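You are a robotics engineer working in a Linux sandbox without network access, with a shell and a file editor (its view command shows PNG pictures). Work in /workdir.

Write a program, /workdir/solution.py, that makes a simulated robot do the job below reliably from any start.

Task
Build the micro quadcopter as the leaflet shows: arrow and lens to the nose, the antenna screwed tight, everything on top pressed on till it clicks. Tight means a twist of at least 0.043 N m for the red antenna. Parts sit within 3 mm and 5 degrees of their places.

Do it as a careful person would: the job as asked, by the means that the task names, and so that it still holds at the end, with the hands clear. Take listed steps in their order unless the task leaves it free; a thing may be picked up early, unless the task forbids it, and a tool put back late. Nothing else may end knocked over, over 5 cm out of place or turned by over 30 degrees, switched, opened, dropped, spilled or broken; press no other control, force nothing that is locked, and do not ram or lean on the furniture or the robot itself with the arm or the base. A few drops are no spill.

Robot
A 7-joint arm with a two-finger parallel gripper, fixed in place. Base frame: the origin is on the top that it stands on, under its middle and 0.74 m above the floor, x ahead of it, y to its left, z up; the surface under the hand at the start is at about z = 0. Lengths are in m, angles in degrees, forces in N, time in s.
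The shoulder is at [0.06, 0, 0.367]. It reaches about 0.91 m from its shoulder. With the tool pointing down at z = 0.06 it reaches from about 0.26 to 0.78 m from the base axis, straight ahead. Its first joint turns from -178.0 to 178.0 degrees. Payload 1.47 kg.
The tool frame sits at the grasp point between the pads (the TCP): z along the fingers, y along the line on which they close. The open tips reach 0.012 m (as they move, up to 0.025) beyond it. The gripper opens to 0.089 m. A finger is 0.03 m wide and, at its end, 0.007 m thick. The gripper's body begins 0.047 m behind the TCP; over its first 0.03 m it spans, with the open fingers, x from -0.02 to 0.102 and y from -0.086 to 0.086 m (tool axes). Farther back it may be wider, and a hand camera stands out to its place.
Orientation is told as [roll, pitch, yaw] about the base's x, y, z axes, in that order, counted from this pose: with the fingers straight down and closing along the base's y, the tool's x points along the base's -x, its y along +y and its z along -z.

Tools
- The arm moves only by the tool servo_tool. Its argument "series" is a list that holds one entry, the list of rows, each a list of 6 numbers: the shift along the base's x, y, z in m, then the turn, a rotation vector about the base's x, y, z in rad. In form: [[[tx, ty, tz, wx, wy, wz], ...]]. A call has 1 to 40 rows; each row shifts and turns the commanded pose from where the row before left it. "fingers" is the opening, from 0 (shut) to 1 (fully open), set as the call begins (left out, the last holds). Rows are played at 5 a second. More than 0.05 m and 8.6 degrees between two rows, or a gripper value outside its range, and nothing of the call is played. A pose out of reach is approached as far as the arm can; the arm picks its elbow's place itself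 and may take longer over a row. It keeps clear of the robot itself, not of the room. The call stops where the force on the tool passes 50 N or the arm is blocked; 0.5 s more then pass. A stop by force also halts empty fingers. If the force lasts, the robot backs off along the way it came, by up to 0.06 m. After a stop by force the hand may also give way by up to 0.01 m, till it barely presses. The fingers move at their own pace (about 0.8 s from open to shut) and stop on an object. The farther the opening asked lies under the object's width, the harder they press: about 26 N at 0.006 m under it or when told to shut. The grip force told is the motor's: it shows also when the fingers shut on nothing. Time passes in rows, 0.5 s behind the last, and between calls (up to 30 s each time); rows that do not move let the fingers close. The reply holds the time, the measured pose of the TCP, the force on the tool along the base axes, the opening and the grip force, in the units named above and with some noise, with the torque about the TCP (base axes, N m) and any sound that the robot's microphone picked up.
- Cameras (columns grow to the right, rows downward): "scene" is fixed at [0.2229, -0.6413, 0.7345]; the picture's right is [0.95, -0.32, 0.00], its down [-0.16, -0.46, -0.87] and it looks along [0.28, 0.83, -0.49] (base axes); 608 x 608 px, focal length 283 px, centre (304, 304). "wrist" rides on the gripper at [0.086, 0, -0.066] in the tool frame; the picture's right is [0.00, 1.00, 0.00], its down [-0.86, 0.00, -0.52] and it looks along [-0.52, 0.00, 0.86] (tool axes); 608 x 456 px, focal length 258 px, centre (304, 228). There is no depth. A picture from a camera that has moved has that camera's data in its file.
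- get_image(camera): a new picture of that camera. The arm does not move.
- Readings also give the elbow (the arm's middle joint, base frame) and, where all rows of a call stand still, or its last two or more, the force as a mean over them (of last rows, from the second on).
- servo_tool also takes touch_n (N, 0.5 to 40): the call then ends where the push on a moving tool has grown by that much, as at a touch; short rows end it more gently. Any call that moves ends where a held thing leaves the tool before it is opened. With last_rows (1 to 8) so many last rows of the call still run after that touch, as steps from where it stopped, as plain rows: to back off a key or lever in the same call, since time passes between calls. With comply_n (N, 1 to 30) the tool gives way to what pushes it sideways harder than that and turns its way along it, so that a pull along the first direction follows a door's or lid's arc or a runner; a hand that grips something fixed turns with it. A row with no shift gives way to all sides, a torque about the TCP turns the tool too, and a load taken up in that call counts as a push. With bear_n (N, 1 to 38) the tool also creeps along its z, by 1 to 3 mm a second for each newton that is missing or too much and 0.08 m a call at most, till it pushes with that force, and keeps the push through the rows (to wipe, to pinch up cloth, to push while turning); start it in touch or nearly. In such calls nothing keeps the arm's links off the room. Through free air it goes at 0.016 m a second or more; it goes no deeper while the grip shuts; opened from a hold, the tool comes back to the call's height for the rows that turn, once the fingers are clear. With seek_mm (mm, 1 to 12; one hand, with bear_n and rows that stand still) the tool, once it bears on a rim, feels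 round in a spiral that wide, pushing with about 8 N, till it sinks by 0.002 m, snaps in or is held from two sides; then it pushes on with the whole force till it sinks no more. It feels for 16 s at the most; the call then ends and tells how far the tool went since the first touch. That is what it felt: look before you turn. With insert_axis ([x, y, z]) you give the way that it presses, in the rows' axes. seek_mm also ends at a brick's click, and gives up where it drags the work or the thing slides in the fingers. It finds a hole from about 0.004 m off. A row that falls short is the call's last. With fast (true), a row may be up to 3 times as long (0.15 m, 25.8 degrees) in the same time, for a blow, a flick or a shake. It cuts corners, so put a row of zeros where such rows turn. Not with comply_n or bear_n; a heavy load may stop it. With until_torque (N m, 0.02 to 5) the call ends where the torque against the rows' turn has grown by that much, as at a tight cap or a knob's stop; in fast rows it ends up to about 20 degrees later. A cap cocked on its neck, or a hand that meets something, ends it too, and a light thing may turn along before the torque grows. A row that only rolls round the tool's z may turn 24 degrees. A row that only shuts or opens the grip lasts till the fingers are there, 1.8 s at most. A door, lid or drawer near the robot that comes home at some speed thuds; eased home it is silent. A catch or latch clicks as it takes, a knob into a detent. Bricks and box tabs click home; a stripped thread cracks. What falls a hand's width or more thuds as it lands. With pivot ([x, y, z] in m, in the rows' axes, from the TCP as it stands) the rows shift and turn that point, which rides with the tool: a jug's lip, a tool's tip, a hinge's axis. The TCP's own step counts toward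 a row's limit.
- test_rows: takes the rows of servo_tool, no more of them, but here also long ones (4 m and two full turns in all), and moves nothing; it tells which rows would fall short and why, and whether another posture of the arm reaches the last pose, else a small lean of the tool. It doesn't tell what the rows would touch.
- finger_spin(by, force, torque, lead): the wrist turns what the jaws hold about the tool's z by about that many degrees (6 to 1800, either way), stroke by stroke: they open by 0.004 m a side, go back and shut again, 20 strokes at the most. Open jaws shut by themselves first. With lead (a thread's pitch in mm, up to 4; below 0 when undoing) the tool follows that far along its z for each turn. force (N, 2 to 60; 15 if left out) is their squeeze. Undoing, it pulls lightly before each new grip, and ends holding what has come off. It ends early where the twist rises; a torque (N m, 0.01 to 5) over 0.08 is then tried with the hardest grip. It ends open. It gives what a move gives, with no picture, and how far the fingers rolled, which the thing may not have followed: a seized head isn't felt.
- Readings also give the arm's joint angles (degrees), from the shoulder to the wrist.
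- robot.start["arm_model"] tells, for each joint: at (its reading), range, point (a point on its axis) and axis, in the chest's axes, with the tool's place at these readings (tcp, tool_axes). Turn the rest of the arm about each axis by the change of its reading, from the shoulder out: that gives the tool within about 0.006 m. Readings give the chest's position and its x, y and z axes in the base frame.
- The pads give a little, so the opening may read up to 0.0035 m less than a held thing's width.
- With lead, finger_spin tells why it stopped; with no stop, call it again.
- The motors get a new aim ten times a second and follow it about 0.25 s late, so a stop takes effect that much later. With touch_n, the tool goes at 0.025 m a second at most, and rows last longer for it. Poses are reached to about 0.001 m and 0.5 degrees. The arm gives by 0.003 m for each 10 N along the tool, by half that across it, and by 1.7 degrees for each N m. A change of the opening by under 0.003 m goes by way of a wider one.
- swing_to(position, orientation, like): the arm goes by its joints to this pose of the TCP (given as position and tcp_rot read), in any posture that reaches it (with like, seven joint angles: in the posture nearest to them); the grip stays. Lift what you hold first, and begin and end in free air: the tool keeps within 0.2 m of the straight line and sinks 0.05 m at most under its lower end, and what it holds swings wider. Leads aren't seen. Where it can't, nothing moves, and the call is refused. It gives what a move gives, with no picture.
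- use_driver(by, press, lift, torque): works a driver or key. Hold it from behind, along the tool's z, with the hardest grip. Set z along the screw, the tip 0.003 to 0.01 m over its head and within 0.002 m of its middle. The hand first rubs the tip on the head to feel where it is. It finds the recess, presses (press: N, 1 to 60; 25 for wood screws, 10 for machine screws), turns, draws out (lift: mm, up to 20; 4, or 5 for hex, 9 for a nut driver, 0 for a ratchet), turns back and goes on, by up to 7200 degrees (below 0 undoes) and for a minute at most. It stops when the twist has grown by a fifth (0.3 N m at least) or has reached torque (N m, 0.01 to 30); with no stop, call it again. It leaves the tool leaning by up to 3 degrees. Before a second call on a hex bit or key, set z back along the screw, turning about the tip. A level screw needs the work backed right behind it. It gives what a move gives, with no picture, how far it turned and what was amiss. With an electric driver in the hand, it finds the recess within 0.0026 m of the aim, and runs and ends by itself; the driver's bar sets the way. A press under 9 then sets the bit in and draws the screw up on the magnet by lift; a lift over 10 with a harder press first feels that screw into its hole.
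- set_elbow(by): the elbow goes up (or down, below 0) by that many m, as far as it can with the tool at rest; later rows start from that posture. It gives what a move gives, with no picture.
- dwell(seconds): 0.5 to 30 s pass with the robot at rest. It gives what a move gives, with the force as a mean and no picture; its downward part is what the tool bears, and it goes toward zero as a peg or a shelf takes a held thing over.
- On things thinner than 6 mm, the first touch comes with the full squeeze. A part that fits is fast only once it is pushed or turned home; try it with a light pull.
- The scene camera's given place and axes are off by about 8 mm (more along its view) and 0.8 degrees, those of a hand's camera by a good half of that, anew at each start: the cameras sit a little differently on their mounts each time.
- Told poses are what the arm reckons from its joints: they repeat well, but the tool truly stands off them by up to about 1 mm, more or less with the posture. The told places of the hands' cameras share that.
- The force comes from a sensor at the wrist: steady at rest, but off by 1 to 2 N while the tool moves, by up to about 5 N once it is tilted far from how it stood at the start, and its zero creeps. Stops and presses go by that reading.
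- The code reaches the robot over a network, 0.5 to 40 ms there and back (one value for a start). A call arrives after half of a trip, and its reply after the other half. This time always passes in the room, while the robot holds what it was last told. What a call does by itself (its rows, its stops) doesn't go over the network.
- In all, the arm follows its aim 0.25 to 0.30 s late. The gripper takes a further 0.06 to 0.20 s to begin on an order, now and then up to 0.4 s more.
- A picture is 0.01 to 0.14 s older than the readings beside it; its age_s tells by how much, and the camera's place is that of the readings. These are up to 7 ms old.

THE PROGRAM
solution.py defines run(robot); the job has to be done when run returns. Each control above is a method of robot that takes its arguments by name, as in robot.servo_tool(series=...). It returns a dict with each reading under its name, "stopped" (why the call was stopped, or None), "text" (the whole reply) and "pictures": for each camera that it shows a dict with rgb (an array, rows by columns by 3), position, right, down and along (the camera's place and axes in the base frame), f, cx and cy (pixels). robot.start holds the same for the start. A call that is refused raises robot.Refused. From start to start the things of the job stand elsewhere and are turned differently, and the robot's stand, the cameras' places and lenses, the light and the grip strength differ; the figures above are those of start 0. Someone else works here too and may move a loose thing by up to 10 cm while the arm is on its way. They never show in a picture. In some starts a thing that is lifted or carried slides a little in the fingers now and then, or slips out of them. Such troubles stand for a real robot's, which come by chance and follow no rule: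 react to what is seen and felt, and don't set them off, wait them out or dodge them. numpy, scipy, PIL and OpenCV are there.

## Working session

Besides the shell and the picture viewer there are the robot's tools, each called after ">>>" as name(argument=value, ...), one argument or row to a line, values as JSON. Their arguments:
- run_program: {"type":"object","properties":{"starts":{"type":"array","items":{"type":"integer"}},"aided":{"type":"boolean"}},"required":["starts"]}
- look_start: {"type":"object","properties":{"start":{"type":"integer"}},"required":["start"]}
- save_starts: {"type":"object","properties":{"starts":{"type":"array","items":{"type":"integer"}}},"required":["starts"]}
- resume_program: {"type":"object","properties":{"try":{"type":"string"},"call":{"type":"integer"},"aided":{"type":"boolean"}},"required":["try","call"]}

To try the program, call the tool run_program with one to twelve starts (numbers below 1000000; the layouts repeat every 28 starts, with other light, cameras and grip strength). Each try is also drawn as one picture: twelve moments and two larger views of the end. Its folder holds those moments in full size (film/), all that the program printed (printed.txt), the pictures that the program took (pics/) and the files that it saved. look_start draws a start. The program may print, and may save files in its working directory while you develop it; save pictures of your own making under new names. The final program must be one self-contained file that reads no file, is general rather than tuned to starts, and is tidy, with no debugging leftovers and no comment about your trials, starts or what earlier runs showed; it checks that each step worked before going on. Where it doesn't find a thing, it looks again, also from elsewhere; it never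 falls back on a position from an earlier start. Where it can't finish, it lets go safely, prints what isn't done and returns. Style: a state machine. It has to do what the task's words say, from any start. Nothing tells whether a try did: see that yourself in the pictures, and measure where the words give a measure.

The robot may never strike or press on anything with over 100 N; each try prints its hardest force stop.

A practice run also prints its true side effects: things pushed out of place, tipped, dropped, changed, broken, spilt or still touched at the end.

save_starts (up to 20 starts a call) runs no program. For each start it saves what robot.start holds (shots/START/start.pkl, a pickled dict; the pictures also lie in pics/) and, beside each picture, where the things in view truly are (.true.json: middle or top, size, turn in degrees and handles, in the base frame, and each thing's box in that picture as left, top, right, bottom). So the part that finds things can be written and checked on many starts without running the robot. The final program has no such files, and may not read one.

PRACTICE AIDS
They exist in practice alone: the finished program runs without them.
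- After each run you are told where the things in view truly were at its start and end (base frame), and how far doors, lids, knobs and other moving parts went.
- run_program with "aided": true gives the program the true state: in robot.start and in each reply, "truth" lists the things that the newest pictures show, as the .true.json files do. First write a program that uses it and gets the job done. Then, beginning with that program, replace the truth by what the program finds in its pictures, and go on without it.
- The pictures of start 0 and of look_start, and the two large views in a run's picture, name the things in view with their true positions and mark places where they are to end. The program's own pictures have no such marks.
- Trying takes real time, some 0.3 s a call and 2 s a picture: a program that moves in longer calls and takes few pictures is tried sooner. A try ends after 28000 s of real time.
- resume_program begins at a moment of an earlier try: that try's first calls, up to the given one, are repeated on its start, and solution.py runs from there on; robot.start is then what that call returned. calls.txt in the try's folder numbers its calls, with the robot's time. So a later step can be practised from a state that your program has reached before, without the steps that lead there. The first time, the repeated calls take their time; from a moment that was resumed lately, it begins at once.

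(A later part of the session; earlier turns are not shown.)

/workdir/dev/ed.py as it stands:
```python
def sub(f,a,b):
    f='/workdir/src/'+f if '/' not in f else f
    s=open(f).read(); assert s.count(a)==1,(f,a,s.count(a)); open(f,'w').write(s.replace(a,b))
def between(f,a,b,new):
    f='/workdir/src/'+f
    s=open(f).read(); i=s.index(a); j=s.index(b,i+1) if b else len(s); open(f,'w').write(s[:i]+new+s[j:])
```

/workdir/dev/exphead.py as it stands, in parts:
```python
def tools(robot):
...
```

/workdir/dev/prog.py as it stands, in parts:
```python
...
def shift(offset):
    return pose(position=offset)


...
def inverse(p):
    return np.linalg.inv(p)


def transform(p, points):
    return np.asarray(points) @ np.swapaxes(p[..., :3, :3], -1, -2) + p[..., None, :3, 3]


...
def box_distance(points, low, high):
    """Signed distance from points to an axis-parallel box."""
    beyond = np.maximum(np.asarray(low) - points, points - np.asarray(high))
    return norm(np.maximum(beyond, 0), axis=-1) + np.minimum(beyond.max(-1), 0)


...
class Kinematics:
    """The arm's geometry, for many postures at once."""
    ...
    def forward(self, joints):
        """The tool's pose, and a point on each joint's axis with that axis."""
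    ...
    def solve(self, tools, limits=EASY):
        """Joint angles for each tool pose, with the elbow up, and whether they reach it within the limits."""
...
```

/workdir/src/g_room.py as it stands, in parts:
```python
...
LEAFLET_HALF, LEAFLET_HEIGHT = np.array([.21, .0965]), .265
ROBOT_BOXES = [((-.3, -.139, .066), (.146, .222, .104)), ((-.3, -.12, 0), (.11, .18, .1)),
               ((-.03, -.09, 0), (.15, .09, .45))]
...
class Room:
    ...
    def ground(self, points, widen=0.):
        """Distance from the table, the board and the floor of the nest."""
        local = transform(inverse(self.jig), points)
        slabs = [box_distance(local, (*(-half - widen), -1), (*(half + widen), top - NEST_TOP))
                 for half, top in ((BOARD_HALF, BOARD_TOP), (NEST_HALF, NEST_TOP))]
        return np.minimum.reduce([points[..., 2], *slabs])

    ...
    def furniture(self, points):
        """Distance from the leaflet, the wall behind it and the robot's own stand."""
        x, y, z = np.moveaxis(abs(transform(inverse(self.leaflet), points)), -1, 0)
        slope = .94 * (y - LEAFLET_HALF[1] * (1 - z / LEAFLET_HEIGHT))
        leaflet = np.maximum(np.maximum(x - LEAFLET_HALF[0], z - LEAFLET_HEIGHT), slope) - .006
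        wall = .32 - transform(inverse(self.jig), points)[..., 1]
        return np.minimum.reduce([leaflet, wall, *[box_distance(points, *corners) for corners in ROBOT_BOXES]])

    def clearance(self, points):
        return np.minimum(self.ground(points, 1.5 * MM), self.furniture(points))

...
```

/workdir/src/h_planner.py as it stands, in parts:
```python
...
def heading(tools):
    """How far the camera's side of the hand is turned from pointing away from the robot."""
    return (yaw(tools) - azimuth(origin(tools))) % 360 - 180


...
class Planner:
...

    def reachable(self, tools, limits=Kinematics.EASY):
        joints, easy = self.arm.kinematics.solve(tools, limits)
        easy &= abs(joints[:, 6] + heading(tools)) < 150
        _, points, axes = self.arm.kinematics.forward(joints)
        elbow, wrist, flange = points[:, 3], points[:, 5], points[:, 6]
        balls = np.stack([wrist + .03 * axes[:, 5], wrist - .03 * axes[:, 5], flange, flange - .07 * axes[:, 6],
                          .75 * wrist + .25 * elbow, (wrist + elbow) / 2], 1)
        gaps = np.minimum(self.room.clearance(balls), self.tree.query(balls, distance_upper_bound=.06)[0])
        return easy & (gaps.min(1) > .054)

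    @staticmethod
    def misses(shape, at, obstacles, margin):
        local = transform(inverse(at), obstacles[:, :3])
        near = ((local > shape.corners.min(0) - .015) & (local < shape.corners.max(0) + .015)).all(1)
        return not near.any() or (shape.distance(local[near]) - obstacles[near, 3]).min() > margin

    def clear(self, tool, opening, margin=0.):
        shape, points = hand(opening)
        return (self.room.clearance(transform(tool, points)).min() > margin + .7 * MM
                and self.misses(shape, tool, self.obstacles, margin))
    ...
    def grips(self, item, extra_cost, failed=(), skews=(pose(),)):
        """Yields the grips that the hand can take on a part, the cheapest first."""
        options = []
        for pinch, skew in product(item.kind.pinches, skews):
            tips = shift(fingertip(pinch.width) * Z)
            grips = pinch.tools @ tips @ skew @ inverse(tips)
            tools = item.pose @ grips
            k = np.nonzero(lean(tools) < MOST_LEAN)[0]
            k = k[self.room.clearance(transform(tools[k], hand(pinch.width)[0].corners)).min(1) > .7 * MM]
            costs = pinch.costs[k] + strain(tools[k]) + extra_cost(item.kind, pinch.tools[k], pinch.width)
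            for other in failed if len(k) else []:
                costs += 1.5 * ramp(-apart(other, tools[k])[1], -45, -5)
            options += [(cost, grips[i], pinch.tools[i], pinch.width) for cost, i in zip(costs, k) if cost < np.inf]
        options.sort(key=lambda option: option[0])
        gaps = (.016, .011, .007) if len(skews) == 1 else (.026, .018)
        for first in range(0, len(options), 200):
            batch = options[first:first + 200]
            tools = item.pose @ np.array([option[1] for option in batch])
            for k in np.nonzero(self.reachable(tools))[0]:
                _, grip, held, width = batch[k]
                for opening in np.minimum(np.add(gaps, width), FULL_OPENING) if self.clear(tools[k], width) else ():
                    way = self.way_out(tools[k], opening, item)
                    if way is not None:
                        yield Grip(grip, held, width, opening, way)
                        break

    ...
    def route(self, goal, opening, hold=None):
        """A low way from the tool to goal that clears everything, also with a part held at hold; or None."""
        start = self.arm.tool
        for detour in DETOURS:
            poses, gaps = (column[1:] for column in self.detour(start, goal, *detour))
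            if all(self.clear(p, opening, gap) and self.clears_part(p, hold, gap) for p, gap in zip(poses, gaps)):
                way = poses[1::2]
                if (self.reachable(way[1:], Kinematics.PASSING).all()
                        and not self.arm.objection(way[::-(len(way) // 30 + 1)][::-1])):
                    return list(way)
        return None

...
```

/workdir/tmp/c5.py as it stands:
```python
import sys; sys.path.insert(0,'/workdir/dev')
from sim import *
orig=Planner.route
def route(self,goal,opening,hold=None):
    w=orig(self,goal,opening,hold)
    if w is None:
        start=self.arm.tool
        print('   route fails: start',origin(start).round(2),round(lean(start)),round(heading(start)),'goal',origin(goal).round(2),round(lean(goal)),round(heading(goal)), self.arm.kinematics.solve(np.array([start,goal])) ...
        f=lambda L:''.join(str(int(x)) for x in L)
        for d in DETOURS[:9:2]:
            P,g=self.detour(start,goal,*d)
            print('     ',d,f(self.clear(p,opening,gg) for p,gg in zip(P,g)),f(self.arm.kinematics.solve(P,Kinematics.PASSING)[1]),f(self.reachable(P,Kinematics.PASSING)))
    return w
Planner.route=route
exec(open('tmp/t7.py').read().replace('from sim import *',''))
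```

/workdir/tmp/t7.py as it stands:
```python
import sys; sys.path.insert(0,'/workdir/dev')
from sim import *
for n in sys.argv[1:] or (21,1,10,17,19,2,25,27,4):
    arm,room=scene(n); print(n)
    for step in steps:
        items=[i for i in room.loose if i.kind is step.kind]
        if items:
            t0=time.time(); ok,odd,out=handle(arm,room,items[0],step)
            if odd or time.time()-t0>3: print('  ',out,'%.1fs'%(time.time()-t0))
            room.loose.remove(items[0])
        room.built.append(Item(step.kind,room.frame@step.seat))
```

```bash
cd /workdir && cat dev/sim.py dev/trace.py mk.sh build.sh tr.sh; cat tmp/c3.py tmp/c4.py
```

```text
import sys; sys.path.insert(0,'/workdir/dev')
from off import *
cal=pickle.load(open('/workdir/tmp/cal.pkl','rb')); res=pickle.load(open('/workdir/tmp/fits.pkl','rb')); steps=leaflet_steps()
kinds=list(dict.fromkeys(s.kind for s in steps)); K={k.name:k for k in kinds}
class Fake:
    def __init__(s,start): s.start=start
    def test_rows(s,series): return {}
def put(arm,T):
    arm.reading=dict(arm.reading,position=origin(T),tcp_rot=Rotation.from_matrix((T@FINGERS_DOWN)[:3,:3]).as_euler('xyz',degrees=True))
def scene(n):
    f=[f for f in RUNS if f.endswith('t%s/log.pkl'%n)][-1]
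    start,shots,parts,things=load(f); B,m,g=cal[f]; arm=Arm(Fake(start)); room=Room(B); put(arm,shift(origin(B)+.12*Z)@turn(Z,azimuth(origin(B))+180)@FINGERS_DOWN)
    L=[x for x in things if 'leaflet' in x['name']][0]; room.leaflet=shift([*L['centre'][:2],0])@turn(Z,L['yaw'])
    for ff,t,T,s in res:
        if ff==f:
            k=[k for k in kinds if k.name in t['name']][0]; fl=room.laid_flat(k,T)
            room.loose.append(Item(k,T if fl is None else fl))
    return arm,room
def fall(kind,Q,room):
    C=kind.shape.corners-(0,0,kind.balance); up=Q[2,:3].copy(); D=directions(40)
    h=lambda u:-(u@C.T).min(-1)
    for _ in range(400):
        U=unit(up+.02*D); k=h(U).argmin()
        if h(U[k])>=h(up)-1e-7: break
        up=U[k]
    c=origin(Q@shift((0,0,kind.balance))); Q=shift(c)@align(Q[:3,:3]@up,Z)@shift(-c)@Q; p=transform(Q,kind.shape.corners)
    return shift(-(p[:,2]-room.ground_height(p)).min()*Z)@Q
def handle(arm,room,item,step):
    B=room.frame
    out='%s r%.2f tilt%d:'%(step.kind.name[:6],norm(item.centre-SHOULDER),angle_between(item.pose[:3,2],Z)); odd=False; ok=False
    for n in range(5):
        P=Planner(arm,room,item); v=next(P.viewpoints(item.centre,NEAR,()),None)
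        if v is None or not Planner(arm,room).route(v,FULL_OPENING): out+=' NOVIEW'; odd=True
        else: put(arm,v)
        G=P.grip_for(step,[])
        if G is None: out+=' NOGRIP'; odd=True; break
        T=item.pose@G.tool
        out+=' [w%d+%d lean%d slant%d head%d]'%(G.width*1000,(G.opening-G.width)*1000+.1,lean(T),lean(G.tool),heading(T))
        odd|=lean(T)>25 or not G.direct
        if not Planner(arm,room).route(shift(G.way)@T,G.opening): out+=' NOROUTE'; odd=True
        put(arm,shift(G.way)@T)
        if G.direct:
            seat,way=P.seat_for(step,G.tool,G.width); goal=shift((step.kind.lead+.012)*Z)@B@seat@G.tool
            if not P.route(goal,G.width,inverse(G.tool)): out+=' NOCARRY'; odd=True
            put(arm,goal); ok=True; break
        try: put(arm,shift(G.way)@T); sk=apart(G.tool,G.held)[1]>1; G.tool=G.held; out+=' SKEW'*int(sk); tool,way=P.rest_for(G.tool,G.width)
        except Setback: out+=' NOREST'; break
        if not P.route(shift(.025*Z)@tool,G.width,inverse(G.tool)): out+=' NOCARRY'
        put(arm,shift(way)@tool); Q=tool@inverse(G.tool); p=transform(Q,item.kind.shape.corners)
        out+=' down lean%d tilt%d drop%d'%(lean(tool),angle_between(Q[:3,2],Z),1e3*(p[:,2]-room.ground_height(p)).min())
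        item.pose=fall(item.kind,Q,room); out+=' ->%d'%angle_between(item.pose[:3,2],Z)
    return ok and 'NO' not in out,odd,out


# ---- development trace
import pickle, time, traceback
RESUME = None
MOST_TRIES = 7
class _Proxy:
    def __init__(s, robot, out, n=0):
        s._r, s._out, s.n, s.start, s.Refused, s.clock = robot, out, n, robot.start, robot.Refused, 0
    def __getattr__(s, name):
        f = getattr(s._r, name)
        def call(**kw):
            s.n += 1
            try:
                r = f(**kw)
            except s._r.Refused as e:
                s._out(f'  #{s.n} {name} REFUSED {e}'); raise
            s.clock = r.get('clock', s.clock)
            if name == 'test_rows':
                if r.get('would fall short'): s._out(f"  #{s.n} test_rows {str(r.get('would fall short'))[:200]}")
            elif name == 'get_image':
                s._out(f'  #{s.n} image' + (f" HEARD {r['heard']}" if r.get('heard') else ''))
            else:
                rows = len(kw['series'][0]) if 'series' in kw else ''
                opts = {k: (round(v, 3) if isinstance(v, float) else v) for k, v in kw.items() if k not in ('series', 'position', 'orientation', 'like')}
                s._out(f"  #{s.n} t={s.clock} {name} {rows} {opts} p={r['position']} rot={r['tcp_rot']} F={r['force']} w={r['grip_width']} g={r['finger_force']} j={[round(a) for a in r['joint angles']]}"
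                       + (f" STOP {r['stopped']}" if r.get('stopped') else '') + (f" HEARD {r['heard']}" if r.get('heard') else ''))
            return r
        return call
def _fmt(p):
    return f"({p[0,3]*1e3:.1f},{p[1,3]*1e3:.1f},{p[2,3]*1e3:.1f}) tilt {angle_between(p[:3,2],Z):.1f} yaw {np.degrees(np.arctan2(p[1,0],p[0,0])):.1f}"
def _snap(b):
    r = b.room; it = lambda i: (i.kind.name, i.pose.copy(), i.score, i.near, i.trouble)
    return dict(mount=b.arm.mount, told=b.arm.told_mount, gains=b.arm.gains, tool=b.arm.tool, opening=b.arm.opening, hold=b.hold, failed=list(b.failed), tries=b.tries, surveys=b.surveys,
                plan=b.plan and dict(b.plan.__dict__), snaps=(b.snaps, b.arm.snaps, list(b.arm.pops), b.tight, b.lost_catches), joints=b.arm.reading['joint angles'], steps=[leaflet_steps().index(s) for s in b.steps],
                room=r and dict(frame=r.frame, jig=r.jig, leaflet=r.leaflet, built=[it(i) for i in r.built], loose=[it(i) for i in r.loose], dismissed=[it(i) for i in r.dismissed]),
                item=r.loose.index(b.item) if r and b.item in r.loose else None)
def _restore(b, s):
    ALL = leaflet_steps(); kinds = {st.kind.name: st.kind for st in ALL}; it = lambda t: Item(kinds[t[0]], *t[1:])
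    b.arm.mount, b.arm.told_mount, b.arm.gains = s['mount'], s['told'], s['gains']
    b.hold, b.failed, b.tries, b.surveys = s['hold'], s['failed'], s['tries'], s['surveys']
    if 'snaps' in s:
        b.snaps, b.arm.snaps, b.arm.pops, b.tight, b.lost_catches = s['snaps']; b.steps = [ALL[i] for i in s['steps']]
    b.plan = s['plan'] and Grip(**{'held': s['plan']['tool'], **s['plan']})
    if s['room']:
        q = s['room']; b.room = r = Room(q['frame']); r.jig, r.leaflet = q['jig'], q['leaflet']
        if isinstance(q['built'], int):
            r.built = [Item(st.kind, r.frame @ st.seat) for st in ALL[:q['built']]]; b.steps = ALL[q['built']:]
            b.snaps = b.arm.snaps = sum(i.kind.joint is Joint.CATCH for i in r.built)
        else:
            r.built = [it(t) for t in q['built']]
        r.loose, r.dismissed = [it(t) for t in q['loose']], [it(t) for t in q['dismissed']]
        b.item = None if s['item'] is None else r.loose[s['item']]
def run(robot):
    tf, lf = open('trace.txt', 'w'), open('log.pkl', 'wb')
    def out(s): tf.write(s + '\n'); tf.flush()
    def log(*a): pickle.dump(a, lf); lf.flush()
    px = _Proxy(robot, out, RESUME[1] if RESUME else 0)
    if RESUME:
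        px.start = {**RESUME[3], **{k: v for k, v in robot.start.items() if k not in ('pictures', 'arm_model')}}
        px.start['pictures'] = RESUME[3]['pictures']
    start0 = RESUME[3] if RESUME else {k: ({c: {a: b for a, b in p.items() if a != 'rgb'} for c, p in v.items()} if k == 'pictures' else v) for k, v in robot.start.items()}
    log('start', start0)
    if RESUME:
        now, px.start = px.start, start0
    b = Builder(px)
    if RESUME:
        b.arm.reading = now; b.arm.aim = b.arm.tool; _restore(b, RESUME[2])
    def wrap(cls, name, before=None, after=None):
        f = getattr(cls, name)
        def g(*a, **k):
            t = time.process_time()
            if before: before(*a, **k)
            try:
                r = f(*a, **k)
            except Setback as e:
                out(f'  !! {name}: {e}'); raise
            if after: after(r, time.process_time() - t, *a, **k)
            return r
        setattr(cls, name, g)
    for st in State:
        n = st.name.lower()
        def before(s, n=n):
            out(f"== {n} #{px.n} t={px.clock} tries={s.tries} built={len(s.room.built) if s.room else 0} " + (f'{s.item.kind.name} {_fmt(s.item.pose)} score {s.item.score:.2f}' if s.item else ''))
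            log('state', n, px.n, _snap(s))
        wrap(Builder, n, before)
    wrap(Builder, 'straighten', before=lambda s: out(f"  !! straighten {s.arm.reading['joint angles']} vs {s.arm.kinematics.solve(s.arm.tool[None])[0][0].round()}"))
    wrap(Builder, 'press', after=lambda r, t, s, seat, most: out(f'  pressed clicked={s.clicked} height {s.height_over(seat)*1e3:.1f}'))
    wrap(Arm, 'look', after=lambda v, t, s: log('view', px.n, v.tool, v.opening, v.mount, s.gains, v.focal, v.centre))
    wrap(Builder, 'discover', after=lambda r, t, s, v: out(f'  discover {t:.1f}s frame {_fmt(s.room.frame)}\n' + '\n'.join(f'     {i.kind.name} {_fmt(i.pose)} {i.score:.2f}' for i in s.room.loose)))
    wrap(Builder, 'measure_hold', after=lambda r, t, s, v: (out(f'  hold moved {r[0]*1e3:.2f} turned {r[1]:.1f} score {agreement(s.item.kind.shape,[Sight(v,in_hand=True,frame=v.tool)],s.hold[None],True)[0]:.2f} part {_fmt(s.arm.tool@s.hold)}'), log('hold', px.n, s.item.kind.name, s.hold)))
    wrap(Builder, 'measure_frame', after=lambda r, t, s, v: out(f'  frame {_fmt(s.room.frame)}'))
    wrap(Planner, 'grip_for', after=lambda r, t, s, *a: out(f'  grip_for {t:.1f}s ' + (f'direct={r.direct} w={r.width*1e3:.1f} open={r.opening*1e3:.1f} lean={lean(s.handled.pose@r.tool):.0f} slant={lean(r.tool):.0f} heading={heading(s.handled.pose@r.tool):.0f} at={(origin(r.tool)*1e3).round(1)}' if r else 'None')))
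    wrap(Room, 'confirm', after=lambda r, t, s, item, *a: out(f'  confirm {r} {_fmt(item.pose)}'))
    def seat_fit(r, t, s, item, views, clicked):
        sights = [Sight(view, hiding=s.bodies(but=item)) for view in views]
        fitted, score = polish(item.kind.shape, sights, item.pose, (.0005, .0005, .003, .02, .02, .05), (4, 3, 2, 1.5))
        out(f'  on_seat {r} clicked={clicked} score {score:.2f} off {_fmt(inverse(item.pose)@fitted)}')
    wrap(Room, 'on_seat', after=seat_fit)
    try:
        if RESUME:
            first = State[RESUME[0].upper()]
            state = first
            while state is not State.FINISH and b.tries <= MOST_TRIES:
                try:
                    state = getattr(b, state.name.lower())()
                except (Setback, b.robot.Refused) as trouble:
                    print(f'{state.name}: {trouble}')
                    state = b.recover(trouble)
                if len(RESUME) > 4 and len(b.room.built) >= RESUME[4]: break
            b.finish()
        else:
            b.run()
    except Exception:
        out(traceback.format_exc()); raise
    finally:
        print(f'clock {px.clock} calls {px.n} cpu {time.process_time():.0f} rss {__import__("resource").getrusage(0).ru_maxrss//1024}')
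#!/bin/sh
# traced development build
cd /workdir; ./build.sh; cat dev/prog.py dev/trace.py > solution.py; python -c "import solution"
#!/bin/sh
cd /workdir; cat src/[a-z]_*.py > dev/prog.py
#!/bin/sh
# tr.sh RUN from to : compact trace
grep -v 'image$' runs/$1*/trace.txt | sed -e 's/servo_tool //; s/stopped in row \([0-9]*\): the force on the tool changed by as much as was asked; the commanded pose now lies/touch r\1/; s/; the commanded pose is now the measured one//; s/ *{} */ /; s/, /,/g' -e "s/'//g" | awk -v a=$2 -v b=$3 '{ if (match($0,/#[0-9]+/)) n=substr($0,RSTART+1,RLENGTH-1)+0; if (n>=a && n<=b) print }' | cut -c1-${4:-200}
import sys; sys.path.insert(0,'/workdir/dev')
from sim import *
seed=int(sys.argv[1]); rng=np.random.default_rng(seed); T0=time.time()
def settle(kind,room,xy,R):
    C=np.vstack([kind.shape.corners,kind.shape.cloud[::4]])-(0,0,kind.balance)
    def need(R):
        p=C@np.swapaxes(R,-1,-2)+(*xy,0); return (room.ground_height(p)-p[...,2]).max(-1)
    D=turn(turn(Z,np.arange(0,360,22.5))[:,:3,0],1)[0,:,:3,:3] if 0 else Rotation.from_rotvec(np.radians(1.5)*turn(Z,np.arange(0,360,22.5))[:,:3,0]).as_matrix()
    for _ in range(150):
        h=need(D@R); k=h.argmin()
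        if h[k]>=need(R)-1e-7: break
        R=D[k]@R
    return pose(R,(*xy,need(R)))@shift((0,0,-kind.balance))
scenes={n:scene(n) for n in (21,1,10,17,19,2,25,27,4)}
bad=tot=0
while time.time()-T0<float(sys.argv[2]):
    n=rng.choice(list(scenes)); arm,r0=scenes[n]; i=rng.choice([0,1,2,3,4,5,8,9,12]) if len(sys.argv)<4 else int(sys.argv[3]); step=steps[i]; kind=step.kind
    room=Room(r0.frame); room.leaflet=r0.leaflet; room.loose=list(r0.loose)
    for s in steps[:i+1]:
        its=[x for x in room.loose if x.kind is s.kind]
        if its: room.loose.remove(its[0])
        if s is not step: room.built.append(Item(s.kind,room.frame@s.seat))
    xy=transform(room.jig,[[rng.uniform(-.35,.35),rng.uniform(-.2,.14),0]])[0,:2]
    if not .27<norm(xy)<.85: continue
    T=settle(kind,room,xy,Rotation.random(random_state=rng).as_matrix() if rng.random()<.7 else turn(Z,rng.uniform(0,360))[:3,:3]); item=Item(kind,T)
    if room.on_build(item.cloud).any() or room.furniture(item.cloud).min()<.015 or room.furniture(item.cloud+.06*Z).min()<0 or KDTree(room.obstacles()[:,:3]).query(item.cloud)[0].min()<.015: continue
    room.loose.append(item); put(arm,shift(origin(room.frame)+.15*Z)@turn(Z,azimuth(origin(room.frame))+180)@FINGERS_DOWN)
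    loc=(inverse(room.jig)@T)[:3,3].round(3); t=time.time()
    ok,odd,out=handle(arm,room,item,step); tot+=1; bad+=not ok
    if not ok or out.count('down')>2: print('OK ' if ok else 'BAD',n,i,loc,out,'%.0fs'%(time.time()-t),flush=True)
    if not ok: pickle.dump((n,i,T),open(f'/workdir/tmp/bad_{seed}_{tot}.pkl','wb'))
print(bad,'of',tot)
import sys,glob; sys.path.insert(0,'/workdir/dev')
from sim import *
import prog
scenes={}
orig=Planner.route
def route(self,goal,opening,hold=None):
    w=orig(self,goal,opening,hold)
    if w is None:
        start=self.arm.tool
        print('   route fails: start',origin(start).round(2),round(lean(start)),round(heading(start)),'goal',origin(goal).round(2),round(lean(goal)),round(heading(goal)))
        for h in ():
            a,b=(np.r_[origin(p)[:2],h] for p in (start,goal)); s=np.linspace(0,1,15); ac=shift(np.linspace(a,b,15))@blend(start,goal,s)
            f=lambda L:''.join(str(int(x)) for x in L)
            up,down=(shift(np.linspace(0*Z,q-origin(p),6))@p for p,q in ((start,a),(goal,b)))
            print('     ',h,'up',f(self.clear(p,opening,-MM) for p in up),f(self.clears_part(p,hold,-MM) for p in up),'across',f(self.clear(p,opening,.005) for p in ac),'reach',f(self.reachable(ac)),'easy',f(self.arm.kinematics.solve(ac)[1]),'down',f(self.clear(p,opening,-MM) for p in down),f(self.clears_part(p,hold,-MM) for p in down))


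    return w
Planner.route=route
for f in sorted(glob.glob('tmp/bad_*.pkl')):
    n,i,T=pickle.load(open(f,'rb'))
    if n not in scenes: scenes[n]=scene(n)
    arm,r0=scenes[n]; step=steps[i]
    room=Room(r0.frame); room.leaflet=r0.leaflet; room.loose=list(r0.loose)
    for s in steps[:i+1]:
        its=[x for x in room.loose if x.kind is s.kind]
        if its: room.loose.remove(its[0])
        if s is not step: room.built.append(Item(s.kind,room.frame@s.seat))
    item=Item(step.kind,T); room.loose.append(item); put(arm,shift(origin(room.frame)+.15*Z)@turn(Z,azimuth(origin(room.frame))+180)@FINGERS_DOWN)
    print(f,n,(inverse(room.jig)@T)[:3,3].round(3),T[2,:3].round(2)); print('  ',handle(arm,room,item,step)[::2])
```

```bash
cd /workdir && time python tmp/c5.py 1 27 4 2>&1 | cut -c1-260
```

```text
1
   camera r0.50 tilt0: [w18+7 lean30 slant29 head-27] 1.5s
   route fails: start [0.26 0.14 0.1 ] 20 99 goal [0.25 0.1  0.08] 26 -2 [[35.0, 4.0, 0.0, 156.0, 1.0, 40.0, -100.0], [40.0, 1.0, -20.0, 172.0, 94.0, 25.0, -100.0]]
      (0, 0, 0) 111111111111111111111111111111111111111111111 111111111111111111111111110000000000000000001 111111111111100000000000000000000000000000000
      (0.05, 0, 0) 111111111111111111111111111111111111111111111111111 111111111111111111111111111000000000000000000000001 111111111111000000000000000000000000000000000000000
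      (0.08, 0, 0) 1111111111111111111111111111111111111111111111111111111 1111111111111111111111111111111000000000000000000000001 1111111111111111100000000000000000000000000000000000000
      (0.05, 0.4, 0) 111111111111111111111111111111111111111111111111111 111111111111111111111111111111111111111100000000011 111111111111111111111111111111111000000000000000000
      (0.12, 0, 1) 1111111111111111111111111111111111111111111111111111111111111 1111111111111111111111111111111111111111111111111110000000001 1111000000000000000000000000000000000000000000000000000000000
   route fails: start [0.25 0.1  0.08] 26 -2 goal [0.48 0.32 0.1 ] 0 -23 [[40.0, 1.0, -20.0, 172.0, 94.0, 25.0, -100.0], [38.0, 31.0, 0.0, 116.0, -0.0, 33.0, 23.0]]
      (0, 0, 0) 11111111111111100001111 10011111111111111111111 00000011111111111111111
      (0.05, 0, 0) 11111111111111111111111111111 10000000011111111111111111111 00000000000001111111111111111
      (0.08, 0, 0) 111111111111111111111111111111111 100000000000111111111111111111111 000000000000000111111111111111111
      (0.05, 0.4, 0) 111111111111111111111111111 110000001111111111111111111 000000000011111111111111111
      (0.12, 0, 1) 1111111111111111111111111111111111111 1000000000111111111111111111111111111 0000000000000111111111111111111111111
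   duct r0.41 tilt26: [w58+16 lean26 slant0 head-5] NOROUTE NOCARRY 2.8s
   green  r0.55 tilt47: [w11+16 lean37 slant9 head70] 0.5s
27
   cover r0.64 tilt38: [w38+16 lean28 slant9 head-87] 0.4s
   route fails: start [0.19 0.23 0.13] 20 90 goal [0.18 0.2  0.13] 10 -2 [[60.0, 1.0, 0.0, 153.0, 0.0, 46.0, -91.0], [59.0, -11.0, -0.0, 167.0, 1.0, 34.0, 1.0]]
      (0, 0, 0) 1111111111111111111111111111111111111 1111111111111111111111111111111111111 1111111111111111111111111111000000000
      (0.05, 0, 0) 11111111111111111111111111111111111111111 11111111111111111111111111111111111111111 11111111111111111111111111111111100000000
      (0.08, 0, 0) 111111111111111111111111111111111111111111111 111111111111111111111111111111111111111111111 111111111111111111111111111111111111111100000
      (0.05, 0.4, 0) 11111111111111111111111111111111111111111 11111111111111111111111111111111111111111 11111111111111111111111111111111111110000
      (0.12, 0, 1) 11111111111111111111111111111111111111111111111111111 11111111111111111111111111111111111111111111111111111 11111111111111111111111111111111111111111110000000000
   antenn r0.40 tilt0: [w17+16 lean9 slant9 head-1] NOROUTE down lean9 tilt0 drop0 ->0 [w17+16 lean0 slant0 head-3] 3.1s
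   route fails: start [0.25 0.1  0.09] 20 92 goal [0.23 0.09 0.07] 20 15 [[28.0, 2.0, 0.0, 162.0, 1.0, 35.0, -93.0], [29.0, 5.0, -0.0, 166.0, -9.0, 28.0, -4.0]]
      (0, 0, 0) 11111111111111111111111111111111111 11111111111111111111111111111111111 11111111111111111111111111111110010
      (0.05, 0, 0) 11111111111111111111111111111111111111111 11111111111111111111111111111111111111111 11111111111111111000000000000000000000010
      (0.08, 0, 0) 111111111111111111111111111111111111111111111 111111111111111111111111111111111111111111111 111111111111111111111110000000000000000000010
      (0.05, 0.4, 0) 11111111111111111111111111111111111111111 11111111111111111111111111111111111111111 11111111111111111111111111111111111011110
      (0.12, 0, 1) 111111111111111111111100000011111111111111111111111 111111111000000000000000000000000000000000000001111 111000000000000000000000000000000000000000000000000
   route fails: start [0.23 0.09 0.07] 20 15 goal [0.43 0.23 0.1 ] 20 -78 [[29.0, 5.0, -0.0, 166.0, -9.0, 28.0, -4.0], [21.0, 23.0, 6.0, 129.0, 28.0, 38.0, 47.0]]
      (0, 0, 0) 1111111111111111111111111111111111111111111 1111111111111111111111111111111111111111111 0010011111111111111111111111111111111111111
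      (0.05, 0, 0) 11111111111111111111111111111111111111111111111 11111111111111111111111111111111111111111111111 01000000001111111111111111111111111111111111111
      (0.08, 0, 0) 111111111111111111111111111111111111111111111111111 111111111111111111111111111111111111111111111111111 010000000011111111111111111111111111111111111111111
      (0.05, 0.4, 0) 11111111111111111111111111111111111111111111111 11111111111111111111111111111111111111111111111 01110011111111111111111111111111111111111111111
      (0.12, 0, 1) 11111111111111111111111111111111111111111111111111111111111 11111000000000001111111111111111111111111111111111111111111 00000000000000000000011111111111111111111111111111111111111
   duct r0.40 tilt0: [w58+16 lean19 slant20 head15] NOROUTE NOCARRY 3.0s
   duct r0.50 tilt31: [w58+16 lean31 slant0 head13] 0.8s
   orange r0.56 tilt92: [w11+16 lean14 slant89 head-19] down lean64 tilt25 drop0 ->0 [w11+16 lean0 slant0 head-17] 0.9s
4
   flight r0.88 tilt0: [w32+16 lean29 slant29 head29] down lean29 tilt0 drop0 ->0 [w32+16 lean0 slant0 head-32] 1.1s
   cover r0.84 tilt30: [w62+26 lean21 slant52 head-117] SKEW down lean45 tilt4 drop0 ->0 [w38+16 lean0 slant0 head-32] 1.2s
   batter r0.81 tilt180: [w57+16 lean9 slant170 head-9] down lean45 tilt124 drop0 ->90 [w57+16 lean60 slant29 head58] down lean14 tilt15 drop0 ->0 [w16+16 lean0 slant0 head87] 1.2s
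   antenn r0.44 tilt0: [w17+16 lean10 slant9 head-3] down lean9 tilt0 drop0 ->0 [w17+16 lean0 slant0 head-2] 1.6s
   route fails: start [0.27 0.11 0.09] 20 -102 goal [0.25 0.1  0.07] 20 53 [[28.0, 7.0, -0.0, 158.0, -1.0, 36.0, 103.0], [35.0, 6.0, 1.0, 166.0, -34.0, 27.0, -14.0]]
      (0, 0, 0) 1111111111111111111111111111111111111111111111111111111 1111111111111111111111111111111111111111111111111111111 1111111111111111111111111111111111111111110000000000000
      (0.05, 0, 0) 1111111111111111111111111111111111111111111111111111111111111 1111111111111111111111111111111111111111111111111111111111111 1111111111111111111111111111000000000000000000000000000000000
      (0.08, 0, 0) 11111111111111111111111111111111111111111111111111111111111111111 11111111111111111111111111111111111111111111111111111111111111111 11111111111111111111111111111110000000000000000000000000000000000
      (0.05, 0.4, 0) 1111111111111111111111111111111111111111111111111111111111111 1111111111111111111111111111111111111111111111111111111111111 1111111111111111111111111111111111111111111111111111100000000
      (0.12, 0, 1) 111111111111111111111111111111111111111111111111111111111111111111111 111111111111111111111111111111111111111000000000000000000000000011111 111100000000000000000000000000000000000000000000000000000000000000000
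   route fails: start [0.25 0.1  0.07] 20 53 goal [0.38 0.32 0.1 ] 20 -45 [[35.0, 6.0, 1.0, 166.0, -34.0, 27.0, -14.0], [38.0, 29.0, 3.0, 117.0, 15.0, 50.0, 29.0]]
      (0, 0, 0) 11111111111111111111111111111111111111111111111 11111111111111111111111111111111111111111111111 00000000111111111111111111111111111111111111111
      (0.05, 0, 0) 111111111111111111111111111111111111111111111111111 111111111111111111111111111111111111111111111111111 000000000000111111111111111111111111111111111111111
      (0.08, 0, 0) 1111111111111111111111111111111111111111111111111111111 1111111111111111111111111111111111111111111111111111111 0000000000000111111111111111111111111111111111111111111
      (0.05, 0.4, 0) 1111111111111111111111111111111111111111111111111 1111111111111111111111111111111111111111111111111 0000000011111111111111111111111111111111111111111
      (0.12, 0, 1) 111111111111111111111111111111111111111111111111111111111111111 111111000000011111111111111111111111111111111111111111111111111 000000000000000000011111111111111111111111111111111111111111111
   green  r0.42 tilt0: [w11+16 lean19 slant19 head53] NOROUTE NOCARRY 3.6s
real	0m38.572s
user	0m52.569s
sys	0m0.791s
```

```bash
cd /workdir && cat dev/ed.py && python - <<'EOF'
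import sys; sys.path.insert(0,'dev')
from ed import *
between('src/g_room.py','    def furniture(self, points):','    def clearance(self, points):','''    def furniture(self, points, own=0.):
        """Distance from the leaflet, the wall behind it and the robot's own stand, which is shrunk by own."""
        x, y, z = np.moveaxis(abs(transform(inverse(self.leaflet), points)), -1, 0)
        slope = .94 * (y - LEAFLET_HALF[1] * (1 - z / LEAFLET_HEIGHT))
        leaflet = np.maximum(np.maximum(x - LEAFLET_HALF[0], z - LEAFLET_HEIGHT), slope) - .006
        wall = .32 - transform(inverse(self.jig), points)[..., 1]
        return np.minimum.reduce([leaflet, wall, *[box_distance(points, *corners) + own for corners in ROBOT_BOXES]])

''')
EOF
sed -n 45,62p src/g_room.py; grep -h "would fall short\|test_rows" runs/01[0-9]*/trace.txt | cut -c1-220 | sort | uniq | head -30
```

```text
def sub(f,a,b):
    f='/workdir/src/'+f if '/' not in f else f
    s=open(f).read(); assert s.count(a)==1,(f,a,s.count(a)); open(f,'w').write(s.replace(a,b))
def between(f,a,b,new):
    f='/workdir/src/'+f
    s=open(f).read(); i=s.index(a); j=s.index(b,i+1) if b else len(s); open(f,'w').write(s[:i]+new+s[j:])

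    def ground(self, points, widen=0.):
        """Distance from the table, the board and the floor of the nest."""
        local = transform(inverse(self.jig), points)
        slabs = [box_distance(local, (*(-half - widen), -1), (*(half + widen), top - NEST_TOP))
                 for half, top in ((BOARD_HALF, BOARD_TOP), (NEST_HALF, NEST_TOP))]
        return np.minimum.reduce([points[..., 2], *slabs])

    def ground_height(self, points):
        local = abs(transform(inverse(self.jig), points))[..., :2]
        return np.select([(local < NEST_HALF).all(-1), (local < BOARD_HALF).all(-1)], [NEST_TOP, BOARD_TOP], 0)

    def furniture(self, points):
        """Distance from the leaflet, the wall behind it and the robot's own stand."""
        x, y, z = np.moveaxis(abs(transform(inverse(self.leaflet), points)), -1, 0)
        slope = .94 * (y - LEAFLET_HALF[1] * (1 - z / LEAFLET_HEIGHT))
        leaflet = np.maximum(np.maximum(x - LEAFLET_HALF[0], z - LEAFLET_HEIGHT), slope) - .006
        wall = .32 - transform(inverse(self.jig), points)[..., 1]
  #216 test_rows row 12, 13, 14, 15, 16 (row 12: joint 7 at its end (1 is at the shoulder); short by 0.002 m and 6.0 degrees; another posture of the arm reaches the last pose)
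  #217 test_rows row 12, 13, 14, 15, 16 (row 12: joint 7 at its end (1 is at the shoulder); short by 0.002 m and 7.0 degrees; another posture of the arm reaches the last pose)
  #218 test_rows row 12, 13, 14, 15, 16, 17, 18 (row 12: joint 7 at its end (1 is at the shoulder); short by 0.004 m and 9.0 degrees; another posture of the arm reaches the last pose)
  #219 test_rows row 11, 12, 13, 14, 15, 16, 17, 18 (row 11: joint 7 at its end (1 is at the shoulder); short by 0.002 m and 5.0 degrees; another posture of the arm reaches the last pose)
  #220 test_rows row 12, 13, 14, 15, 16, 17, 18 (row 12: joint 7 at its end (1 is at the shoulder); short by 0.004 m and 5.0 degrees; another posture of the arm reaches the last pose)
  #221 test_rows row 11, 12, 13, 14, 15, 16, 17, 18 (row 11: joint 6, 7 at its end (1 is at the shoulder); short by 0.002 m and 6.0 degrees; another posture of the arm reaches the last pose)
  #222 test_rows row 12, 13, 14, 15, 16, 17, 18 (row 12: joint 6, 7 at its end (1 is at the shoulder); short by 0.007 m and 7.0 degrees; another posture of the arm reaches the last pose)
  #223 test_rows row 11, 12, 13, 14, 15, 16, 17, 18 (row 11: joint 6, 7 at its end (1 is at the shoulder); short by 0.005 m and 5.0 degrees; another posture of the arm reaches the last pose)
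  #224 test_rows row 11, 12, 13, 14, 15, 16, 17, 18 (row 11: joint 6, 7 at its end (1 is at the shoulder); short by 0.012 m and 8.0 degrees; another posture of the arm reaches the last pose)
  #228 test_rows row 13, 14, 15 (row 13: joint 7 at its end (1 is at the shoulder); short by 0.001 m and 6.0 degrees; another posture of the arm reaches the last pose)
  #229 test_rows row 13, 14, 15 (row 13: joint 7 at its end (1 is at the shoulder); short by 0.001 m and 8.0 degrees; another posture of the arm reaches the last pose)
  #230 test_rows row 13, 14, 15 (row 13: joint 7 at its end (1 is at the shoulder); short by 0.001 m and 10.0 degrees; another posture of the arm reaches the last pose)
  #231 test_rows row 13, 14, 15 (row 13: joint 7 at its end (1 is at the shoulder); short by 0.003 m and 13.0 degrees; another posture of the arm reaches the last pose)
  #232 test_rows row 13, 14, 15 (row 13: joint 7 at its end (1 is at the shoulder); short by 0.006 m and 9.0 degrees; another posture of the arm reaches the last pose)
  #233 test_rows row 13, 14, 15 (row 13: joint 7 at its end (1 is at the shoulder); short by 0.003 m and 15.0 degrees; another posture of the arm reaches the last pose)
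  #234 test_rows row 13, 14, 15 (row 13: joint 7 at its end (1 is at the shoulder); short by 0.011 m and 14.0 degrees; another posture of the arm reaches the last pose)
  #235 test_rows row 12, 13, 14, 15 (row 12: joint 6, 7 at its end (1 is at the shoulder); short by 0.004 m and 6.0 degrees; another posture of the arm reaches the last pose)
  #236 test_rows row 12, 13, 14, 15 (row 12: joint 6, 7 at its end (1 is at the shoulder); short by 0.008 m and 8.0 degrees; another posture of the arm reaches the last pose)
  #241 test_rows row 3, 4, 5, 6, 7, 8 (row 3: joint 7 at its end (1 is at the shoulder); short by 0.004 m and 5.0 degrees; another posture of the arm reaches the last pose)
  #242 test_rows row 1, 2, 3, 4, 5, 6, 7, 8, 9, 10 (row 1: joint 7 at its end (1 is at the shoulder); short by 0.024 m and 2.0 degrees; another posture of the arm reaches the last pose)
  #243 test_rows row 1, 2, 3, 4, 5, 6, 7, 8, 9, 10 (row 1: joint 7 at its end (1 is at the shoulder); short by 0.049 m and 2.0 degrees; another posture of the arm reaches the last pose)
  #244 test_rows row 1, 2, 3, 4, 5, 6, 7, 8, 9, 10 (row 1: joint 7 at its end (1 is at the shoulder); short by 0.079 m and 2.0 degrees; another posture of the arm reaches the last pose)
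  #245 test_rows row 1, 2, 3, 4, 5, 6, 7, 8, 9, 10 (row 1: joint 7 at its end (1 is at the shoulder); short by 0.053 m and 2.0 degrees; another posture of the arm reaches the last pose)
  #246 test_rows row 1, 2, 3, 4, 5, 6, 7, 8, 9, 10 (row 1: joint 7 at its end (1 is at the shoulder); short by 0.118 m and 2.0 degrees; another posture of the arm reaches the last pose)
  #247 test_rows row 1, 2, 3, 4, 5, 6, 7, 8, 9, 10 (row 1: joint 7 at its end (1 is at the shoulder); short by 0.112 m and 2.0 degrees; another posture of the arm reaches the last pose)
  #248 test_rows row 1, 2, 3, 4, 5, 6, 7, 8, 9, 10 (row 1: joint 7 at its end (1 is at the shoulder); short by 0.2 m and 1.0 degrees; another posture of the arm reaches the last pose)
  #249 test_rows row 1, 2, 3, 4, 5, 6, 7, 8, 9, 10 (row 1: joint 7 at its end (1 is at the shoulder); short by 0.246 m and 1.0 degrees; another posture of the arm reaches the last pose)
  #257 test_rows row 24, 25, 26 (row 24: joint 7 at its end (1 is at the shoulder); short by 0.0 m and 5.0 degrees; another posture of the arm reaches the last pose)
  #258 test_rows row 24, 25, 26 (row 24: joint 7 at its end (1 is at the shoulder); short by 0.002 m and 5.0 degrees; another posture of the arm reaches the last pose)
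  #259 test_rows row 23, 24, 25, 26, 27, 28 (row 23: joint 7 at its end (1 is at the shoulder); short by 0.0 m and 4.0 degrees; another posture of the arm reaches the last pose)Traceback (most recent call last):
  File "<stdin>", line 3, in <module>
  File "/workdir/dev/ed.py", line 6, in between
    s=open(f).read(); i=s.index(a); j=s.index(b,i+1) if b else len(s); open(f,'w').write(s[:i]+new+s[j:])
      ~~~~^^^
FileNotFoundError: [Errno 2] No such file or directory: '/workdir/src/src/g_room.py'
```

```bash
cd /workdir && python - <<'EOF'
import sys; sys.path.insert(0,'dev')
from ed import *
between('g_room.py','    def furniture(self, points):','    def clearance(self, points):','''    def backdrop(self, points):
        """Distance from the leaflet and the wall behind it."""
        x, y, z = np.moveaxis(abs(transform(inverse(self.leaflet), points)), -1, 0)
        slope = .94 * (y - LEAFLET_HALF[1] * (1 - z / LEAFLET_HEIGHT))
        leaflet = np.maximum(np.maximum(x - LEAFLET_HALF[0], z - LEAFLET_HEIGHT), slope) - .006
        return np.minimum(leaflet, .32 - transform(inverse(self.jig), points)[..., 1])

    def furniture(self, points):
        """Distance from the backdrop and the robot's own stand."""
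        return np.minimum.reduce([self.backdrop(points), *[box_distance(points, *box) for box in ROBOT_BOXES]])

''')
between('h_planner.py','    def reachable(self, tools, limits','    @staticmethod\n    def misses','''    def reachable(self, tools, passing=False):
        """Whether the arm takes each pose with ease and with room for its wrist and forearm.

        In passing it may come nearer to its stops, and is left to keep clear of its own stand.
        """
        joints, easy = self.arm.kinematics.solve(tools, Kinematics.PASSING if passing else Kinematics.EASY)
        easy &= abs(joints[:, 6] + heading(tools)) < 150
        _, points, axes = self.arm.kinematics.forward(joints)
        elbow, wrist, flange = points[:, 3], points[:, 5], points[:, 6]
        balls = np.stack([wrist + .03 * axes[:, 5], wrist - .03 * axes[:, 5], flange, flange - .07 * axes[:, 6],
                          .75 * wrist + .25 * elbow, (wrist + elbow) / 2], 1)
        gaps = [self.room.ground(balls), (self.room.backdrop if passing else self.room.furniture)(balls),
                self.tree.query(balls, distance_upper_bound=.06)[0]]
        return easy & (np.min(gaps, (0, 2)) > .054)

''')
sub('h_planner.py','self.reachable(way[1:], Kinematics.PASSING).all()','self.reachable(way[1:], passing=True).all()')
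sub('h_planner.py','''                    if way is not None:
                        yield Grip''','''                    if way is not None and self.reachable(shift([way, 1.5 * way]) @ tools[k], passing=True).all():
                        yield Grip''')
EOF
sed -i 's/self.reachable(P,Kinematics.PASSING)/self.reachable(P,True)/' tmp/c5.py; ./build.sh; time python tmp/c5.py 2>&1 | cut -c1-260
```

```text
21
   camera r0.86 tilt180: [w18+16 lean29 slant150 head5] down lean14 tilt135 drop0 ->90 [w18+16 lean10 slant80 head14] down lean45 tilt34 drop0 ->0 [w18+16 lean0 slant0 head-86] 1.1s
   duct r0.52 tilt32: [w58+16 lean32 slant0 head-2] 0.9s
   orange r0.88 tilt0: [w11+16 lean30 slant30 head-11] 0.5s
   orange r0.86 tilt0: [w11+16 lean29 slant29 head44] 0.5s
1
   camera r0.50 tilt0: [w18+7 lean30 slant29 head-27] 1.9s
   green  r0.55 tilt47: [w11+16 lean37 slant9 head70] 0.5s
10
   flight r0.58 tilt32: [w32+7 lean26 slant20 head22] 1.1s
   batter r0.83 tilt180: [w57+16 lean10 slant170 head-20] down lean45 tilt124 drop0 ->90 [w57+16 lean60 slant30 head-79] 0.9s
   orange r0.65 tilt89: [w11+16 lean6 slant90 head-3] down lean50 tilt40 drop0 ->0 [w11+16 lean9 slant9 head-27] 0.8s
17
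   camera r0.52 tilt0: [w18+16 lean30 slant30 head-36] 1.9s
   cover r0.58 tilt47: [w38+7 lean45 slant9 head52] 0.5s
   batter r0.74 tilt90: [w57+16 lean20 slant70 head-81] down lean45 tilt25 drop0 ->0 [w16+16 lean0 slant0 head-32] 0.7s
   orange r0.67 tilt158: [w11+7 lean8 slant160 head-16] down lean0 tilt160 drop0 ->179 [w11+16 lean49 slant130 head-117] down lean64 tilt65 drop0 ->0 [w11+16 lean0 slant0 head61] 2.1s
19
   flight r0.56 tilt31: [w32+16 lean31 slant0 head12] 1.7s
   cover r0.85 tilt29: [w62+16 lean20 slant49 head-1] down lean49 tilt0 drop0 ->0 [w38+16 lean0 slant0 head-47] 1.1s
   orange r0.60 tilt34: [w11+11 lean39 slant9 head-85] 0.5s
2
   antenn r0.39 tilt92: [w17+16 lean32 slant59 head-46] down lean59 tilt0 drop0 ->0 [w17+16 lean0 slant0 head6] 1.6s
   green  r0.42 tilt0: [w11+16 lean39 slant40 head27] 0.6s
25
   flight r0.82 tilt180: [w32+16 lean10 slant170 head-7] down lean9 tilt180 drop0 ->180 [w32+16 lean50 slant130 head-130] down lean64 tilt65 drop0 ->0 [w32+16 lean0 slant0 head-25] 4.8s
   antenn r0.44 tilt0: [w17+16 lean10 slant9 head-4] down lean9 tilt0 drop0 ->0 [w17+16 lean0 slant0 head-6] 1.8s
   duct r0.39 tilt0: [w58+16 lean29 slant29 head-1] 0.7s
   green  r0.85 tilt0: [w11+16 lean30 slant30 head-133] 0.8s
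27
   cover r0.64 tilt38: [w38+16 lean28 slant9 head-87] 0.4s
   antenn r0.40 tilt0: [w17+16 lean9 slant9 head-1] down lean9 tilt0 drop0 ->0 [w17+16 lean0 slant0 head-3] 1.7s
   duct r0.50 tilt31: [w58+16 lean31 slant0 head13] 0.8s
   orange r0.56 tilt92: [w11+16 lean14 slant89 head-19] down lean64 tilt25 drop0 ->0 [w11+16 lean0 slant0 head-17] 1.0s
4
   flight r0.88 tilt0: [w32+16 lean29 slant29 head29] down lean29 tilt0 drop0 ->0 [w32+16 lean0 slant0 head-32] 1.2s
   cover r0.84 tilt30: [w62+26 lean21 slant52 head-117] SKEW down lean45 tilt4 drop0 ->0 [w38+16 lean0 slant0 head-32] 1.4s
   batter r0.81 tilt180: [w57+16 lean9 slant170 head-9] down lean45 tilt124 drop0 ->90 [w57+16 lean60 slant29 head58] down lean14 tilt15 drop0 ->0 [w16+16 lean0 slant0 head87] 1.4s
   antenn r0.44 tilt0: [w17+16 lean10 slant9 head-3] down lean9 tilt0 drop0 ->0 [w17+16 lean0 slant0 head-2] 1.8s
real	1m31.063s
user	2m4.749s
sys	0m1.928s
```

```bash
cd /workdir && ./mk.sh && cp dev/prog.py dev/v020.py
```

```text
(no output)
```

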